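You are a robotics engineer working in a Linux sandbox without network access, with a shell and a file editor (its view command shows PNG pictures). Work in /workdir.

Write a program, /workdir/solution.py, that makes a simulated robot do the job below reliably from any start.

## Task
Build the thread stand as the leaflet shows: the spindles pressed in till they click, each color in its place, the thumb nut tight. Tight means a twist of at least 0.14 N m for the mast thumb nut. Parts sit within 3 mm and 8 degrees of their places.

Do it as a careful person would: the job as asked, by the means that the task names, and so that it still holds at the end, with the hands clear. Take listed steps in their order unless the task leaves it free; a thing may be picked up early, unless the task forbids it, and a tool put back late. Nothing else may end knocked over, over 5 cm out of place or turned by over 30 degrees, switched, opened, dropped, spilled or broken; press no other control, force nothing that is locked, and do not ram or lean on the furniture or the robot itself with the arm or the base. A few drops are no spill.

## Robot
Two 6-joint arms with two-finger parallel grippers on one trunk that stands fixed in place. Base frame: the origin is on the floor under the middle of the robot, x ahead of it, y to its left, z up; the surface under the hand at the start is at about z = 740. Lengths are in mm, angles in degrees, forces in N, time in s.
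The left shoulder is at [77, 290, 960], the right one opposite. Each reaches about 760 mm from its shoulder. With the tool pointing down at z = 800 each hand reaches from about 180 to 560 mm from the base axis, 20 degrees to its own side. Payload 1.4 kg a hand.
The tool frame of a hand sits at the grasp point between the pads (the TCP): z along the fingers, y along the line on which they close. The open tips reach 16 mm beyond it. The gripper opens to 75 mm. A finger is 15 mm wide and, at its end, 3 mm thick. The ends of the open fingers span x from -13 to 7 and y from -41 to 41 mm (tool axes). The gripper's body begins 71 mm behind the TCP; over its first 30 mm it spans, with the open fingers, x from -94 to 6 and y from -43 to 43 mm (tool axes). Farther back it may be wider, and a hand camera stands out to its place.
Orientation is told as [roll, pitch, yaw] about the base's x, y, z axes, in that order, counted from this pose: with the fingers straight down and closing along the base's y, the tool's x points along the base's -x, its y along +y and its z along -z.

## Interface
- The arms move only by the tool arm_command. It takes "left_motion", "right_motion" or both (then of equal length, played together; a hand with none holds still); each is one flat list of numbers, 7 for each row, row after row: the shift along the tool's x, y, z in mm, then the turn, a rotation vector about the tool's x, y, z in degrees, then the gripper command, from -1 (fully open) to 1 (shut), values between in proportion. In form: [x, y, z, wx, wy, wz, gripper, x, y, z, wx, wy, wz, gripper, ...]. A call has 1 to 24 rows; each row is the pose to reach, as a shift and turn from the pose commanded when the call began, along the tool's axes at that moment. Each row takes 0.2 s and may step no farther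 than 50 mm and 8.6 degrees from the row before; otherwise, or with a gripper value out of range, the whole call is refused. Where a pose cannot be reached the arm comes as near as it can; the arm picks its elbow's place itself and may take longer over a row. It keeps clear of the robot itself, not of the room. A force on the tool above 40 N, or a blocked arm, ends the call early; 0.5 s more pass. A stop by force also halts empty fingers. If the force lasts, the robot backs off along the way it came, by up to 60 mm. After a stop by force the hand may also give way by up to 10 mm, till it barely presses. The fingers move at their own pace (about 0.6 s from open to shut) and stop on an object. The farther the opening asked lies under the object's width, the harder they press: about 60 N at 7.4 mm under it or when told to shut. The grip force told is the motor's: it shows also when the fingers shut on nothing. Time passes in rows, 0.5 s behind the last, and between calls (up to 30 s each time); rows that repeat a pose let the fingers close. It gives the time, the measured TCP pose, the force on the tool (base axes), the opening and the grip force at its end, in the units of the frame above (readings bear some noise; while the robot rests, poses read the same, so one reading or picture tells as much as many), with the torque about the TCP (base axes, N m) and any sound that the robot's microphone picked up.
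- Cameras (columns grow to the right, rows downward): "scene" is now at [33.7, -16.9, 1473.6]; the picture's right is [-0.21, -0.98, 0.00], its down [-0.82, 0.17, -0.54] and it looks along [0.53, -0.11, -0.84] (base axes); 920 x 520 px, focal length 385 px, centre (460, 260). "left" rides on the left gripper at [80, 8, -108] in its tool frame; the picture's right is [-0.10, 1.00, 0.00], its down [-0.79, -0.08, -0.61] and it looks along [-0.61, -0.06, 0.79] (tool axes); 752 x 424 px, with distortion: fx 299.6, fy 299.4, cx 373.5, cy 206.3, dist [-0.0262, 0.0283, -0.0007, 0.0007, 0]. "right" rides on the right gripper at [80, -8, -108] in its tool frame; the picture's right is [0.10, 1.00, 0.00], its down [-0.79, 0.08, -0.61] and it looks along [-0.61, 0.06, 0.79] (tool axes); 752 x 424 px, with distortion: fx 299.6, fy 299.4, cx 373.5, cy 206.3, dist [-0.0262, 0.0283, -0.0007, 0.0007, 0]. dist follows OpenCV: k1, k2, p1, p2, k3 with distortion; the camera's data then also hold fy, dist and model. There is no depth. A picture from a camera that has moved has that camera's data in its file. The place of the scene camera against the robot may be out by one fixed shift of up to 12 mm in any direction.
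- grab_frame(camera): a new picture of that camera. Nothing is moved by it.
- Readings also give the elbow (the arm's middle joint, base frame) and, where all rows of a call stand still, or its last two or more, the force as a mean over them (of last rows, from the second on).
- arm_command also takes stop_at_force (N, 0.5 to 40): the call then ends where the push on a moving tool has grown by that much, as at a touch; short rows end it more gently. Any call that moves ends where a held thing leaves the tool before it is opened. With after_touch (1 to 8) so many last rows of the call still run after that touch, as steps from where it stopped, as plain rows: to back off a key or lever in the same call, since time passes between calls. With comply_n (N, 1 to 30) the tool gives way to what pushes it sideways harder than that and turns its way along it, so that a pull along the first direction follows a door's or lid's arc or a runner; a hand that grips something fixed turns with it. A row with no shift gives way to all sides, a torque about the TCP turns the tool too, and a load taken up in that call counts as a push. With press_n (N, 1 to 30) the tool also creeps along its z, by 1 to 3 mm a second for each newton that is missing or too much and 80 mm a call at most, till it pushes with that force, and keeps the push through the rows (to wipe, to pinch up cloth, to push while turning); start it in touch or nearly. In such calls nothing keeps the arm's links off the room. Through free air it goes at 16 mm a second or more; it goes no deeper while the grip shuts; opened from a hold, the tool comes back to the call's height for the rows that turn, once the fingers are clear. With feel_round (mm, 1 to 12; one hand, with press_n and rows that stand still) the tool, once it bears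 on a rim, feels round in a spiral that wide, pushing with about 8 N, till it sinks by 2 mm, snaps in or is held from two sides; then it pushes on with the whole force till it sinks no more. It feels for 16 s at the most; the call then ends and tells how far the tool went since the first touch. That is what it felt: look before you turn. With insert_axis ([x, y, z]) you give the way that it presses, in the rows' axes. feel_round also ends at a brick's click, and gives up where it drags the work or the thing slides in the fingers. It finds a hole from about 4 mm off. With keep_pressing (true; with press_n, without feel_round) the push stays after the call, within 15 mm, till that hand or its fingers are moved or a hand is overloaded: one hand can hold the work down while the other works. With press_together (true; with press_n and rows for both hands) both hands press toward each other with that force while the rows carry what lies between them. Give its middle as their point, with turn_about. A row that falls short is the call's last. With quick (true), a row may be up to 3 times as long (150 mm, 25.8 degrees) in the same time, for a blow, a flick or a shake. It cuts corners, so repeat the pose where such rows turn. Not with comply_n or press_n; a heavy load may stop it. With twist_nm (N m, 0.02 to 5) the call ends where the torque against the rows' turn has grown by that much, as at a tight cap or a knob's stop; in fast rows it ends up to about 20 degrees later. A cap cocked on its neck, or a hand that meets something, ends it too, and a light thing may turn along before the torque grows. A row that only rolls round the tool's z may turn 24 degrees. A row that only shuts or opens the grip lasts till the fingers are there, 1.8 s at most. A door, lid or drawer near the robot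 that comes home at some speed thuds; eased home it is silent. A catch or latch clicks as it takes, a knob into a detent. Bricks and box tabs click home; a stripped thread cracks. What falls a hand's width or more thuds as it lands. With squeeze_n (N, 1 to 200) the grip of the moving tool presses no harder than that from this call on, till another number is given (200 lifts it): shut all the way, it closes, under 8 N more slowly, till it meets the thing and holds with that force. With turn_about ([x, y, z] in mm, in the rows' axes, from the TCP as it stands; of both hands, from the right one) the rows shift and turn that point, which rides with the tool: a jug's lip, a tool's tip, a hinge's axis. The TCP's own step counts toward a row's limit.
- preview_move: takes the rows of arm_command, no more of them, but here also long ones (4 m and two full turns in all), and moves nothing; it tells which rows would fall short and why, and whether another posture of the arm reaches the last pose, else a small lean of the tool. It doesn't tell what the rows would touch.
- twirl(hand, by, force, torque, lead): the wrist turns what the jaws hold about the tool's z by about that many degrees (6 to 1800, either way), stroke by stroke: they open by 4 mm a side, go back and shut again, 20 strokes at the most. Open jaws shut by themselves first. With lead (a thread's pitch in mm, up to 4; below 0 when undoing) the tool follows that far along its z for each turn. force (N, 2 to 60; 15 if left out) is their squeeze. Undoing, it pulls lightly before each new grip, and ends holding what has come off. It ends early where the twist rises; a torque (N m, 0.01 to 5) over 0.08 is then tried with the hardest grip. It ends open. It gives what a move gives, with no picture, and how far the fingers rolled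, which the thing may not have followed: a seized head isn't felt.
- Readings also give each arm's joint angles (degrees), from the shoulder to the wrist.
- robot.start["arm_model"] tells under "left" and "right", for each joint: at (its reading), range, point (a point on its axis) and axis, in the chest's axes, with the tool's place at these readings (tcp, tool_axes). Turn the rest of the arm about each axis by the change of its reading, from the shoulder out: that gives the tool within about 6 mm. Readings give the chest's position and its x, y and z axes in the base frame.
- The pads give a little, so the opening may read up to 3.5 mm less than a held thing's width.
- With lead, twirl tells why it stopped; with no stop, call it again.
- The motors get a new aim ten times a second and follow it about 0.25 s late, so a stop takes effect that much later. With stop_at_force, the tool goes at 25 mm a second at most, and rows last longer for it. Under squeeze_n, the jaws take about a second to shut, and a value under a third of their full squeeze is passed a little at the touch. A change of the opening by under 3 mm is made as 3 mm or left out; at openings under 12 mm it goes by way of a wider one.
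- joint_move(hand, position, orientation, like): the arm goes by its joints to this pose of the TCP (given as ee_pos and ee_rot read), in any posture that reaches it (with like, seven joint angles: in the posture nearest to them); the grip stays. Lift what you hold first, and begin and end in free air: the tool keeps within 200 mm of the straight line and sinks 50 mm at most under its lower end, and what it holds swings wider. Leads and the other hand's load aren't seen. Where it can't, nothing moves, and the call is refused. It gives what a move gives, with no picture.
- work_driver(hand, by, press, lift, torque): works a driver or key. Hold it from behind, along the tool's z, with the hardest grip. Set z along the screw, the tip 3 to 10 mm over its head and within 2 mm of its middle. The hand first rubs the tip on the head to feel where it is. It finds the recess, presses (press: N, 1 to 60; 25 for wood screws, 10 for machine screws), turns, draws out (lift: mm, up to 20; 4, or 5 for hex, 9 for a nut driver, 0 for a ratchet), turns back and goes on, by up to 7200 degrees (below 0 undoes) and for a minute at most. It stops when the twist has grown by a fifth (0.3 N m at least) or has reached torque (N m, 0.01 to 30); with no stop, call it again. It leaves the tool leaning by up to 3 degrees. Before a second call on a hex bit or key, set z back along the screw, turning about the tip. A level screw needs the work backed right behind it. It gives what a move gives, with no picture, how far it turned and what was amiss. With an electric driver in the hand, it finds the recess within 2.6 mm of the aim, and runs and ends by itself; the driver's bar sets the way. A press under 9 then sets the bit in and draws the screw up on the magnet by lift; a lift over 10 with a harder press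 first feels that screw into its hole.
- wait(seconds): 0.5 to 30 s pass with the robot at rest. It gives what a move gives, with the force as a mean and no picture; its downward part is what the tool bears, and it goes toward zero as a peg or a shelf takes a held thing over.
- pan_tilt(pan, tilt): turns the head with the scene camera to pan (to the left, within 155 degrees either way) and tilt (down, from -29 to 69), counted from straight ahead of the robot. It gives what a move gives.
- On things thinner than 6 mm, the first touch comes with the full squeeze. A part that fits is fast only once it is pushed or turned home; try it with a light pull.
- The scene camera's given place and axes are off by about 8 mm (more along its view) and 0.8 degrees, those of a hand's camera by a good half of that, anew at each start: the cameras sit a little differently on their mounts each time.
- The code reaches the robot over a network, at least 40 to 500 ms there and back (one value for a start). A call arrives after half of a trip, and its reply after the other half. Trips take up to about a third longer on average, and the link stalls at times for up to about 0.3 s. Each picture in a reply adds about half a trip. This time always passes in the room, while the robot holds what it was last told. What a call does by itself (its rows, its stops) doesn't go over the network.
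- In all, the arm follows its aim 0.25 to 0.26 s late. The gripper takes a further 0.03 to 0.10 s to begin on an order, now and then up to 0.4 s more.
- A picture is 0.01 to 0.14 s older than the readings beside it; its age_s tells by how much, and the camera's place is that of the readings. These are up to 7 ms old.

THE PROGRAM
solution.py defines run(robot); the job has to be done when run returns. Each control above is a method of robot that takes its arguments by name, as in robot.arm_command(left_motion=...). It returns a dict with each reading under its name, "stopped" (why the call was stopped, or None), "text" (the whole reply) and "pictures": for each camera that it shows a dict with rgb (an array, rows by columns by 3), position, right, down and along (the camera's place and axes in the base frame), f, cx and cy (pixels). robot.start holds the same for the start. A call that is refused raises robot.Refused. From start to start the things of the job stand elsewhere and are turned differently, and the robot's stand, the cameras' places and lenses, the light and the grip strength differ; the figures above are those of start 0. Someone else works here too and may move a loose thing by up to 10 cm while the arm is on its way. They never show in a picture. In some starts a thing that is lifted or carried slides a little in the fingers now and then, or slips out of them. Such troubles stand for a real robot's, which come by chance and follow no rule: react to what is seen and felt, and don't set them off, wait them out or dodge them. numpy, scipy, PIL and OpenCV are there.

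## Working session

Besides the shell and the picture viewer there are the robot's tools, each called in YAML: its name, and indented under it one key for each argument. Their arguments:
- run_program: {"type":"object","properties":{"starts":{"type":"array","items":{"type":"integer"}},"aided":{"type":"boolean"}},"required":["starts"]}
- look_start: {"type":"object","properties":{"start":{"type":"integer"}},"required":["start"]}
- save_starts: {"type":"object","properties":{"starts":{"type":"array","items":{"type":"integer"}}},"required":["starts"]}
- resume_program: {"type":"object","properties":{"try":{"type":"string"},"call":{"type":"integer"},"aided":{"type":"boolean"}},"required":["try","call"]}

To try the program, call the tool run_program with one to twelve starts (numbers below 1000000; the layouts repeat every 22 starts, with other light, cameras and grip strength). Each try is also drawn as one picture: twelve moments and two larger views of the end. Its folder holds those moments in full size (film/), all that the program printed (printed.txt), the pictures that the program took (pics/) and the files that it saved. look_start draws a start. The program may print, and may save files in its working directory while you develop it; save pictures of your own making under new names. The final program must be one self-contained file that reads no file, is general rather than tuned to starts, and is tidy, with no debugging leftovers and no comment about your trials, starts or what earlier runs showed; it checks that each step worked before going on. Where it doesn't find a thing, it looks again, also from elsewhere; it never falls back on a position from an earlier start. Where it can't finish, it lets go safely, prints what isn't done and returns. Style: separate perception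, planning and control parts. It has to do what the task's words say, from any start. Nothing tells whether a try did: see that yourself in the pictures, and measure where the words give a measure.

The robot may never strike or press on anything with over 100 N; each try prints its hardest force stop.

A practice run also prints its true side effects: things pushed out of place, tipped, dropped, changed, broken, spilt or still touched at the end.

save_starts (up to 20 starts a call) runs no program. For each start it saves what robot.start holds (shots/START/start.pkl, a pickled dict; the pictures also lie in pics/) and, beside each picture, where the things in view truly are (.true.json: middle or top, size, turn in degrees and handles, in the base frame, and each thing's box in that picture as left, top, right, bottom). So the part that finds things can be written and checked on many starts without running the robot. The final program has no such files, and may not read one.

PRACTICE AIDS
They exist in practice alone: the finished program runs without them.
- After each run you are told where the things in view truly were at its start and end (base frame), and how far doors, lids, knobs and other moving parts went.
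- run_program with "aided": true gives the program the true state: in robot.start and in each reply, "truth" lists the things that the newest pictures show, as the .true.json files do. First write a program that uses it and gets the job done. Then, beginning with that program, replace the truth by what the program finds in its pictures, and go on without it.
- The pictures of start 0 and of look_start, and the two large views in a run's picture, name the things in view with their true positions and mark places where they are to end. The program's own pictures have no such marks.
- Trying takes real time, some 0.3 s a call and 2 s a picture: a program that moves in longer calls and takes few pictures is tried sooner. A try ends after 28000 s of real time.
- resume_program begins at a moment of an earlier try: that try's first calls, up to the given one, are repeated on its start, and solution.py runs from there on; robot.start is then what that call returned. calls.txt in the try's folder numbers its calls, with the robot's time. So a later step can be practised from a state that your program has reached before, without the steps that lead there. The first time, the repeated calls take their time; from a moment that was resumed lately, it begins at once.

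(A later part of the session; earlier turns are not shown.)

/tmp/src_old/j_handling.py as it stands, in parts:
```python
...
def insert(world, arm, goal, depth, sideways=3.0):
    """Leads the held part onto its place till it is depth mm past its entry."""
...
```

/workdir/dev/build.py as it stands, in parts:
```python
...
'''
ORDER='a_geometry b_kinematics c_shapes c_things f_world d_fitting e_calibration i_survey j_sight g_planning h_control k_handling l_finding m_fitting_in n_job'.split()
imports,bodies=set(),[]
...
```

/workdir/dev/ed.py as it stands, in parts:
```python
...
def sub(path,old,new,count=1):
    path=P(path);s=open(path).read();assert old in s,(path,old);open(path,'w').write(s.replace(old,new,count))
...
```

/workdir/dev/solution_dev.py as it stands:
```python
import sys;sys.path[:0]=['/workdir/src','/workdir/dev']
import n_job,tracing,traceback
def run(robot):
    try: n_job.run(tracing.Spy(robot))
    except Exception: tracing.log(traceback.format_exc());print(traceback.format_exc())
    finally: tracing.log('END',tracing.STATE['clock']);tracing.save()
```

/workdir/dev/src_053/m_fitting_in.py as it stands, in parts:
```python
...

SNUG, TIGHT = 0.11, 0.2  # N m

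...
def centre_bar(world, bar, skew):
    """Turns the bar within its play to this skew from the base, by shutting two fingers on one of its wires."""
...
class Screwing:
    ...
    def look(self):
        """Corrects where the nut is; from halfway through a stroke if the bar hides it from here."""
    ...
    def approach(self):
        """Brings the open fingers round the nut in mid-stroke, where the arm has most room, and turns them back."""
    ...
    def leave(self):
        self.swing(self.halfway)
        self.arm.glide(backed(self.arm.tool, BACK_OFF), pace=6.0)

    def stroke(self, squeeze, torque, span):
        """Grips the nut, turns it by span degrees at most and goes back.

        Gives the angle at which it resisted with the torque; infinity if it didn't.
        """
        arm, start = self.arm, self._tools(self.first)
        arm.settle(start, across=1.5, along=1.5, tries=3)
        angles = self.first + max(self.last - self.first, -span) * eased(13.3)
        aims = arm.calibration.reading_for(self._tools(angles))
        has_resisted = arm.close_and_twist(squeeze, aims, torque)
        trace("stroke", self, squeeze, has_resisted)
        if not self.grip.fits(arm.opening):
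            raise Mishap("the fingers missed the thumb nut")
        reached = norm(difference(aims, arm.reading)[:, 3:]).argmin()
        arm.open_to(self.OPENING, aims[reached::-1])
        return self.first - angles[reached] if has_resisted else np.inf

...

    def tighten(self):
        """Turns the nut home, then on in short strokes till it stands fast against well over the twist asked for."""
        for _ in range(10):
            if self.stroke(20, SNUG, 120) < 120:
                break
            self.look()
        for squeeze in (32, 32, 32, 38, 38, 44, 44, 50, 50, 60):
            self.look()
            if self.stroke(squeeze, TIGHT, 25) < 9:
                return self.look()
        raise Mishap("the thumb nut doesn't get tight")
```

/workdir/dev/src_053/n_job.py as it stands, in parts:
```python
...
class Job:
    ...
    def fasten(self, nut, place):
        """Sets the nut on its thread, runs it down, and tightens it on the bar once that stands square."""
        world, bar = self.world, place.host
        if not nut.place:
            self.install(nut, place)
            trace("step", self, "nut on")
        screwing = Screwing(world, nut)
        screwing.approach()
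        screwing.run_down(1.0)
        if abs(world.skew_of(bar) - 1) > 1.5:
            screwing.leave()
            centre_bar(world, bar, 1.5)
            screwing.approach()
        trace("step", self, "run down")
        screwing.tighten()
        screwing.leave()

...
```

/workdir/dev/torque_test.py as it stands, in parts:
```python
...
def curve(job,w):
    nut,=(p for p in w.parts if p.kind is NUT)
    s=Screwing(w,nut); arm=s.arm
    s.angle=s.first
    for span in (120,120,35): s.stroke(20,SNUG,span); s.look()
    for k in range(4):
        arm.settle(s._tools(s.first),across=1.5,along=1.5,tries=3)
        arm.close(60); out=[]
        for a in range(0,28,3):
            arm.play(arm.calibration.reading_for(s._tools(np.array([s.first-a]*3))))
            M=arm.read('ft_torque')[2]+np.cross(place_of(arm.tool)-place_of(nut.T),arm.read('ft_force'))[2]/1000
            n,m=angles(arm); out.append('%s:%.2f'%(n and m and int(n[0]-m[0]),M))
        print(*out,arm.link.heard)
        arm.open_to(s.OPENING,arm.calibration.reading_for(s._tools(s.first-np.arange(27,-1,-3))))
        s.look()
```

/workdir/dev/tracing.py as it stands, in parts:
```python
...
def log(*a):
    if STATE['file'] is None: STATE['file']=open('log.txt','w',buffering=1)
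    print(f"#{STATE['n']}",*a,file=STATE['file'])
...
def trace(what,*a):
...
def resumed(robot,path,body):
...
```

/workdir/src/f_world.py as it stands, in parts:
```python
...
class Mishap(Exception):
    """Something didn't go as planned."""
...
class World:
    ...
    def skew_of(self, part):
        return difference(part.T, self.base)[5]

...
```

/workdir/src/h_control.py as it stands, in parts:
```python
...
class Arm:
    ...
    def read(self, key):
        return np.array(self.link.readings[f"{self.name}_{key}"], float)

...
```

resume_program:
  try: "055_start136"
  call: 742
  aided: true

```text
start 136: the program ran to its end; ended at 1862 s after 109 calls; force stops 0; side effects: none; picture: runs/057_start136/film.png
truly, at the start (base frame, mm): cone holder middle [413.0, 189.0, 761.0], turned 109.0 degrees; red thread cone middle [377.0, -208.0, 769.0], turned 121.0 degrees; cone holder middle [566.0, 208.0, 765.0], turned -52.0 degrees; yellow thread cone middle [491.0, -327.0, 780.0], turned -2.0 degrees; cone holder middle [523.0, 39.0, 765.0], turned 88.0 degrees; blue thread cone middle [378.0, -430.0, 759.0], turned -80.0 degrees; square mast middle [638.0, 64.0, 765.0], turned 44.0 degrees; guide bar middle [627.0, -320.0, 763.0], turned -90.0 degrees; wound bobbin middle [546.0, -365.0, 757.0], turned -66.0 degrees; spindle middle [473.0, 132.0, 797.0], turned -90.0 degrees; spindle middle [473.0, 90.0, 797.0], turned -90.0 degrees; spindle middle [473.0, 48.0, 797.0], turned -90.0 degrees; mast thumb nut middle [419.0, -296.0, 753.0], turned 167.0 degrees; thread stand base middle [504.0, -120.0, 771.0], turned -90.0 degrees; thread stand parts board middle [558.0, -120.0, 753.0], turned -90.0 degrees
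truly, at the end (base frame, mm): cone holder middle [478.0, -120.0, 788.0], turned 87.0 degrees; red thread cone middle [478.0, -46.0, 807.0], turned 141.0 degrees; cone holder middle [478.0, -45.0, 788.0], turned -91.0 degrees; yellow thread cone middle [478.0, -119.0, 807.0], turned 21.0 degrees; cone holder middle [478.0, -195.0, 788.0], turned 70.0 degrees; blue thread cone middle [478.0, -196.0, 807.0], turned 52.0 degrees; square mast middle [542.0, -120.0, 866.0], turned -87.0 degrees; guide bar middle [512.0, -122.0, 955.0], turned -87.0 degrees; wound bobbin middle [542.0, -200.0, 779.0], turned -44.0 degrees; spindle middle [478.0, -45.0, 799.0], turned -122.0 degrees; mast thumb nut middle [542.0, -120.0, 966.0], turned 54.0 degrees; thread stand base middle [504.0, -120.0, 771.0], turned -90.0 degrees; thread stand parts board middle [558.0, -120.0, 753.0], turned -90.0 degrees; jar sealer head middle [320.0, 671.0, 1027.0], slid to 0.2 (shut 0.0, open 36.0); jar sealer middle [365.0, 680.0, 970.0], turned 0.0 degrees; jar sealer pump middle [435.0, 700.0, 996.0], slid to -0.0 (shut 0.0, open 40.0)
truly, parts that move: jar sealer head slides from 0 (shut) to 36 (open) mm: 0.2 at the start, 0.2 to 0.2 on the way, 0.2 at the end; jar sealer pump slides from 0 (shut) to 40 (open) mm: -0 at the start, -0 to -0 on the way, -0 at the end
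210:0.01 209:0.03 205:0.03 202:0.04 199:0.04 197:0.02 195:0.12 192:0.07 189:0.14 186:0.12 []
186:0.01 185:0.18 182:0.20 179:0.20 178:0.23 175:0.22 172:0.30 169:0.33 166:0.31 164:0.37 []
164:-0.02 163:0.16 162:0.39 160:0.41 157:0.39 154:0.48 153:0.52 151:0.51 150:0.43 150:0.42 []
149:0.01 150:0.06 150:0.22 149:0.31 148:0.43 148:0.64 147:0.55 146:0.56 143:0.64 142:0.61 []
```

```bash
cd /workdir && for d in runs/053_start* runs/055_start*; do echo -n "$(basename $d): "; awk '/STEP nut on/{f=1} f' $d/log.txt | grep " gap \| bar \|STEP run" | grep -v "shown\|fit\|look" | awk '{if($2=="gap")printf "%s ",$5; else if($2=="bar")printf "[centre %.1f] ",$3; else printf "| "}' | rev | cut -c1-110 | rev; echo; done
```

```text
053_start110: 
053_start111: 
053_start112: 
053_start113: 
053_start114: 
053_start115: 
053_start116: 
053_start117: 
053_start118: 
053_start119: 
053_start120: 
053_start121: 
055_start132: 
055_start133: 
055_start134: 
055_start135: 
055_start136: 
055_start137: 
055_start138: 
055_start139: 
055_start140: 
055_start141: 
055_start142: 
055_start143: bash: rev: command not found
bash: rev: command not found
bash: rev: command not found
bash: rev: command not found
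bash: rev: command not found
bash: rev: command not found
bash: rev: command not found
bash: rev: command not found
bash: rev: command not found
bash: rev: command not found
bash: rev: command not found
bash: rev: command not found
bash: rev: command not found
bash: rev: command not found
bash: rev: command not found
bash: rev: command not found
bash: rev: command not found
bash: rev: command not found
bash: rev: command not found
bash: rev: command not found
bash: rev: command not found
bash: rev: command not found
bash: rev: command not found
bash: rev: command not found
bash: rev: command not found
bash: rev: command not found
bash: rev: command not found
bash: rev: command not found
bash: rev: command not found
bash: rev: command not found
bash: rev: command not found
bash: rev: command not found
bash: rev: command not found
bash: rev: command not found
bash: rev: command not found
bash: rev: command not found
bash: rev: command not found
bash: rev: command not found
bash: rev: command not found
bash: rev: command not found
bash: rev: command not found
bash: rev: command not found
bash: rev: command not found
bash: rev: command not found
bash: rev: command not found
bash: rev: command not found
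bash: rev: command not found
bash: rev: command not found
```

```bash
cd /workdir && cat > dev/skews.py <<'E'
import sys,glob,re
for n in sys.argv[1:]:
  for d in sorted(glob.glob(f'runs/{n}_start*')):
    out=[]
    for l in open(d+'/log.txt'):
        w=l.split()
        if len(w)>2 and w[1]=='gap': out.append(w[4])
        elif len(w)==3 and w[1]=='bar': out.append('[c %.1f]'%float(w[2]))
        elif 'STEP run' in l: out=out[-4:]+['|']
    print(d[-3:],*out)
E
python3 dev/skews.py 053 055
```

```text
110 [c -1.3] 1.7 1.7 1.7 | -1.1 -1.0 -0.1 -1.4 -1.3 [c 1.7]
111 [c 2.3] 3.3 3.7 2.3 | -0.7 -0.8 -3.1 -5.4 -6.2 -5.1 -6.4 -6.4 -6.6 -6.6 -6.3 [c -3.4]
112 [c 0.4] 0.3 0.3 0.1 | -0.6 -1.3 -0.5 -1.2 -0.9
113 [c 1.6] 1.4 1.3 1.6 | 0.2 -1.1 -1.4 [c 1.8]
114 1.1 1.2 0.8 0.7 | -5.6 -6.7 -6.6 -6.6 -6.3 -6.8 -6.8 -6.7 -6.9 -6.9 -6.8 [c -2.9]
115 -3.4 1.7 1.9 1.6 | 1.3 2.1 1.9 1.7
116 2.5 2.1 2.2 1.5 | 2.6 2.3 1.4
117 [c 1.1] 1.0 1.3 1.0 | -2.9 -4.9 -4.4 -2.7 -5.5 -5.0 [c -1.4]
118 -2.6 2.8 2.5 2.2 | 3.2 2.1 2.6 2.7 2.8 1.7
119 -0.5 -1.1 -0.7 0.1 | -0.2 -0.5 -0.8 -1.0 -2.2 [c 0.9]
120 [c 1.1] 1.4 1.4 1.0 | -1.2 -1.5 0.0 -0.0 -2.2 -2.8 [c 0.4]
121 [c 0.1] 0.7 1.4 0.9 | -1.0 -0.9 -1.7 -1.1 -0.1 -0.7 0.7 -1.6 [c 0.2]
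132 [c 2.2] 2.2 2.0 1.9 | 0.6 2.1 1.8 1.4 1.1
133 [c 1.0] 1.1 1.3 0.8 | -1.2 -1.2 -1.1
134 [c 0.8] 1.0 0.9 0.9 | 2.9 5.3 4.9 4.2 3.5 [c 4.0]
135 [c 1.6] 1.3 1.1 1.5 | -1.1 4.0 2.9 3.2 2.4 2.4
136 1.4 -0.1 -0.1 0.2 | -0.9 -1.0 -0.6 -1.7 [c 0.8]
137 [c 1.6] 1.5 1.4 1.6 | -1.2 0.2 -1.6 -2.2 [c 1.4]
138 [c 1.7] 1.3 1.3 1.7 | 3.6 3.5 3.4 2.4
139 [c 0.7] 1.2 1.6 1.2 | -5.2 -4.4 -5.8 -4.9 -3.9 -5.5 -5.7 -5.9 -6.1 [c -2.8]
140 2.9 2.6 2.1 1.5 | 1.9 1.3 3.4 1.7 1.2
141 [c 0.8] 0.8 0.7 1.1 | -2.9 -2.5 -2.7 -0.4 -2.4 [c 0.6]
142 2.8 1.1 1.3 1.5 | 0.5 1.5 1.2 0.2
143 2.2 1.8 2.5 1.9 | 2.0 1.4 3.6 2.2 1.0 0.9
```

```bash
cd /workdir && sed -i 's/for k in range(4):/for k in range(9):/; s/arm.close(60); out/arm.close(200); out/' dev/torque_test.py
```

```text
(no output)
```

resume_program:
  try: "055_start136"
  call: 742
  aided: true

```text
start 136: the program ran to its end; ended at 1975 s after 232 calls; force stops 0; side effects: none; picture: runs/058_start136/film.png
truly, at the start (base frame, mm): cone holder middle [413.0, 189.0, 761.0], turned 109.0 degrees; red thread cone middle [377.0, -208.0, 769.0], turned 121.0 degrees; cone holder middle [566.0, 208.0, 765.0], turned -52.0 degrees; yellow thread cone middle [491.0, -327.0, 780.0], turned -2.0 degrees; cone holder middle [523.0, 39.0, 765.0], turned 88.0 degrees; blue thread cone middle [378.0, -430.0, 759.0], turned -80.0 degrees; square mast middle [638.0, 64.0, 765.0], turned 44.0 degrees; guide bar middle [627.0, -320.0, 763.0], turned -90.0 degrees; wound bobbin middle [546.0, -365.0, 757.0], turned -66.0 degrees; spindle middle [473.0, 132.0, 797.0], turned -90.0 degrees; spindle middle [473.0, 90.0, 797.0], turned -90.0 degrees; spindle middle [473.0, 48.0, 797.0], turned -90.0 degrees; mast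 thumb nut middle [419.0, -296.0, 753.0], turned 167.0 degrees; thread stand base middle [504.0, -120.0, 771.0], turned -90.0 degrees; thread stand parts board middle [558.0, -120.0, 753.0], turned -90.0 degrees
truly, at the end (base frame, mm): cone holder middle [472.0, -117.0, 788.0], turned 82.0 degrees; red thread cone middle [478.0, -43.0, 807.0], turned 137.0 degrees; cone holder middle [478.0, -42.0, 788.0], turned -96.0 degrees; yellow thread cone middle [473.0, -116.0, 807.0], turned 17.0 degrees; cone holder middle [467.0, -192.0, 788.0], turned 66.0 degrees; blue thread cone middle [467.0, -193.0, 807.0], turned 48.0 degrees; square mast middle [536.0, -122.0, 866.0], turned -92.0 degrees; guide bar middle [506.0, -120.0, 955.0], turned -93.0 degrees; wound bobbin middle [531.0, -202.0, 779.0], turned -48.0 degrees; spindle middle [479.0, -42.0, 799.0], turned -126.0 degrees; mast thumb nut middle [536.0, -122.0, 966.0], turned 28.0 degrees; thread stand base middle [498.0, -119.0, 771.0], turned -95.0 degrees; thread stand parts board middle [558.0, -120.0, 753.0], turned -90.0 degrees; jar sealer head middle [320.0, 671.0, 1027.0], slid to 0.2 (shut 0.0, open 36.0); jar sealer middle [365.0, 680.0, 970.0], turned 0.0 degrees; jar sealer pump middle [435.0, 700.0, 996.0], slid to -0.0 (shut 0.0, open 40.0)
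truly, parts that move: jar sealer head slides from 0 (shut) to 36 (open) mm: 0.2 at the start, 0.2 to 0.2 on the way, 0.2 at the end; jar sealer pump slides from 0 (shut) to 40 (open) mm: -0 at the start, -0 to -0 on the way, -0 at the end
210:0.01 209:0.01 206:0.02 203:0.05 200:0.06 198:0.03 196:0.12 193:0.05 190:0.12 187:0.11 []
187:-0.02 186:0.14 183:0.15 180:0.21 179:0.20 176:0.27 173:0.29 170:0.34 167:0.40 164:0.38 []
164:0.02 164:0.18 162:0.37 160:0.43 157:0.43 154:0.46 153:0.55 152:0.51 150:0.47 150:0.39 []
150:-0.01 150:0.10 150:0.29 149:0.32 148:0.42 147:0.48 146:0.57 144:0.56 142:0.59 141:0.41 []
141:0.01 141:0.00 141:0.19 141:0.37 140:0.31 140:0.30 139:0.19 140:0.28 139:0.35 138:0.48 []
138:-0.04 138:0.07 138:0.34 137:0.47 137:0.44 136:0.35 136:0.36 136:0.20 136:0.21 135:0.38 []
136:-0.00 135:0.14 135:0.43 134:0.56 132:0.54 130:0.49 130:0.50 130:0.40 129:0.34 129:0.28 []
129:0.02 129:0.23 129:0.47 128:0.48 127:0.63 126:0.61 125:0.61 125:0.55 125:0.46 123:0.43 []
124:0.00 123:0.04 123:0.24 124:0.37 123:0.52 123:0.50 122:0.62 122:0.64 120:0.58 120:0.54 []
```

```bash
cd /workdir && python3 - <<'E'
import sys; sys.path.insert(0,'dev')
from ed import *
sub('m_fitting_in','SNUG, TIGHT = 0.11, 0.2 ','SNUG, TIGHT = 0.11, 0.24 ')
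s=open('src/m_fitting_in.py').read()
s=s[:s.index('    def tighten(self):')]+'''    def resists(self, squeeze, torque, span, within):
        """Makes a stroke and looks at the nut. Tells whether it resisted within so many degrees."""
        angle = self.stroke(squeeze, torque, span)
        self.look()
        return angle < within

    def turn_home(self):
        for _ in range(10):
            if self.resists(20, SNUG, 120, 120):
                break

    def tighten(self):
        """Turns the nut in short strokes till it stands fast against well over the twist asked for."""
        if not any(self.resists(squeeze, TIGHT, 25, 9) for squeeze in (34, 34, 34, 40, 40, 46, 46, 52, 52, 60)):
            raise Mishap("the thumb nut doesn't get tight")
'''
open('src/m_fitting_in.py','w').write(s)
sub('m_fitting_in','''    def stroke(self, squeeze, torque, span):
''','''    def pause_to_centre_bar(self, skew):
        self.leave()
        centre_bar(self.world, self.bar, skew)
        self.approach()

    def stroke(self, squeeze, torque, span):
''')
sub('n_job','''            screwing.leave()
            centre_bar(world, bar, 1.5)
            screwing.approach()
        trace("step", self, "run down")
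''','''            screwing.pause_to_centre_bar(1.5)
        trace("step", self, "run down")
        screwing.turn_home()
        if world.skew_of(bar) < -3:  # a bar that is dragged round to its stop resists as a seated nut does
            screwing.pause_to_centre_bar(min(world.skew_of(bar) + 6.5, 1.5))
            screwing.turn_home()
''')
E
grep "STEP nut on" runs/053_start114/log.txt runs/055_start139/log.txt
cat > solution.py <<'E'
import sys;sys.path[:0]=['/workdir/src','/workdir/dev']
import tracing,glob
def run(robot):
    n=[l for l in open('/workdir/runs/053_start114/log.txt') if 'STEP nut on' in l][0].split()[0][1:]
    tracing.resumed(robot,f'/workdir/runs/053_start114/cp_{n}.pkl',tracing.cont)
E
```

```text
runs/053_start114/log.txt:#680 STEP nut on clock 1370.8 real 1969 cpu 209
runs/055_start139/log.txt:#895 STEP nut on clock 1811.0 real 2572 cpu 309
```

resume_program:
  try: "053_start114"
  call: 680

```text
start 114: the program ran to its end; ended at 1821 s after 119 calls; force stops 0; side effects: none; picture: runs/059_start114/film.png
truly, at the start (base frame, mm): cone holder middle [413.0, 189.0, 761.0], turned 109.0 degrees; red thread cone middle [377.0, -208.0, 769.0], turned 121.0 degrees; cone holder middle [566.0, 208.0, 765.0], turned -52.0 degrees; yellow thread cone middle [491.0, -327.0, 780.0], turned -2.0 degrees; cone holder middle [523.0, 39.0, 765.0], turned 88.0 degrees; blue thread cone middle [378.0, -430.0, 759.0], turned -80.0 degrees; square mast middle [638.0, 64.0, 765.0], turned 44.0 degrees; guide bar middle [627.0, -320.0, 763.0], turned -90.0 degrees; wound bobbin middle [546.0, -365.0, 757.0], turned -66.0 degrees; spindle middle [473.0, 132.0, 797.0], turned -90.0 degrees; spindle middle [473.0, 90.0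, 797.0], turned -90.0 degrees; spindle middle [473.0, 48.0, 797.0], turned -90.0 degrees; mast thumb nut middle [419.0, -296.0, 753.0], turned 167.0 degrees; jar sealer middle [365.0, 680.0, 970.0], turned 0.0 degrees; thread stand base middle [504.0, -120.0, 771.0], turned -90.0 degrees; jar sealer pump middle [435.0, 700.0, 996.0], slid to -0.0 (shut 0.0, open 40.0)
truly, at the end (base frame, mm): cone holder middle [478.0, -120.0, 788.0], turned 93.0 degrees; red thread cone middle [477.0, -44.0, 807.0], turned 133.0 degrees; cone holder middle [478.0, -45.0, 788.0], turned -89.0 degrees; yellow thread cone middle [478.0, -119.0, 807.0], turned 18.0 degrees; cone holder middle [477.0, -195.0, 788.0], turned 55.0 degrees; blue thread cone middle [477.0, -196.0, 807.0], turned 65.0 degrees; square mast middle [542.0, -120.0, 866.0], turned -93.0 degrees; guide bar middle [511.0, -120.0, 955.0], turned -90.0 degrees; wound bobbin middle [542.0, -200.0, 779.0], turned -47.0 degrees; spindle middle [478.0, -120.0, 799.0], turned -90.0 degrees; spindle middle [478.0, -195.0, 799.0], turned -119.0 degrees; mast thumb nut middle [542.0, -120.0, 966.0], turned 76.0 degrees; jar sealer middle [365.0, 680.0, 970.0], turned 0.0 degrees; canning lid middle [580.0, 580.0, 951.0], turned -10.0 degrees; new plum jam jar middle [580.0, 580.0, 896.0], turned -10.0 degrees
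truly, parts that move: jar sealer pump slides from 0 (shut) to 40 (open) mm: -0 at the start, -0 to -0 on the way, -0 at the end; jar sealer head slides from 0 (shut) to 36 (open) mm: 0.2 at the start, 0.2 to 0.2 on the way, 0.2 at the end
Trouble: the left arm was stopped: a pose is out of reach.
unseen []
```

```bash
cd /workdir && grep " stroke\| gap \| bar [-0-9]\|STEP\|MISHAP\|END" runs/059_start114/log.txt | cut -c1-120 | tail -30
```

```text
#723   stroke 20 False turned -110 dz 0.9 M [-0.02 -0.03  0.04] w 27.0
#726   stroke 20 False turned -110 dz -0.5 M [-0.02 -0.04  0.05] w 26.6
#728   stroke 20 False turned -110 dz -1.6 M [ 0.04 -0.02  0.05] w 26.6
#730   gap 2.87 skew 2.8 
#732   stroke 20 False turned -110 dz -1.5 M [-0.01  0.01  0.05] w 27.0
#734   stroke 20 False turned -110 dz 0.4 M [-0.01  0.01  0.07] w 26.6
#737   stroke 20 False turned -111 dz -0.0 M [-0.01 -0.05  0.06] w 26.6
#739   gap 1.79 skew 2.5 
#741   stroke 20 False turned -111 dz -1.7 M [-0.04 -0.07  0.03] w 27.0
#743   gap 1.18 skew 1.7 
#745   stroke 20 False turned -111 dz -0.3 M [0.   0.   0.02] w 26.6
#747   gap 1.14 skew 1.8 
#749   stroke 20 False turned -110 dz -0.3 M [0.   0.01 0.04] w 26.6
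#751   gap 0.86 skew 0.9 
#751 STEP run down clock 1680.7 real 2097 cpu 14
#753   stroke 20 False turned -110 dz -1.1 M [0.02 0.01 0.03] w 27.0
#755   gap 0.63 skew 0.7 
#756   stroke 20 False turned -111 dz 0.4 M [ 0.05 -0.03  0.04] w 26.6
#758   gap 0.26 skew 1.2 
#761   stroke 20 True turned -53 dz -1.4 M [ 0.    0.   -0.01] w 26.6
#763   gap 0.25 skew 1.6 
#765   stroke 34 False turned -24 dz -0.5 M [-0.03  0.03  0.26] w 27.0
#767   gap 0.26 skew 0.7 
#770   stroke 34 True turned -13 dz -0.6 M [0.05 0.15 0.13] w 26.3
#772   gap 0.18 skew 0.6 
#774   stroke 34 True turned -11 dz 0.4 M [ 0.04 -0.02  0.04] w 26.3
#776   gap 0.15 skew 0.2 
#778   stroke 40 True turned -2 dz 1.2 M [0.02 0.01 0.06] w 26.6
#780   gap 0.01 skew -0.2 
#799 END 1820.9
```

```bash
cd /workdir; grep -B6 -A5 "MISHAP" runs/059_start114/log.txt | cut -c1-330; grep -c "out of reach" runs/05[35]_start*/log.txt | grep -v ":0"
```

```text
#681   ! arm_command left hand out of reach, approached as far as the arm can: row 13 (row 13: joint 4 at its end (1 is at the shoulder); short by 5.0 mm and 1.0 degrees)
#682 MISHAP the left arm was stopped: a pose is out of reach @ must_play < follow < travel < park < approach < fasten
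#685   base 0.6724541243673401 [-0.14  0.7   0.   -0.    0.   -0.15]
#688    look 0 r sup 0.70/54 0.61/30 0.62/222 0.78/78 ign 11 tw [-0.   0.   0.2 -0.   0.   0. ]
#688   gap 6.25 skew 0.1 
#690    look 1 r sup 0.69/69 0.71/40 0.60/244 0.72/87 ign 11 tw [ 0.3 -0.   0.2 -0.  -0.  -0. ]
#690   gap 6.36 skew 0.3 
```

```bash
cd /workdir && python3 dev/build.py dev/built_060.py && cp -r src dev/src_060 && cp dev/solution_dev.py solution.py
```

```text
unused: []
3416 lines; longest 120
```

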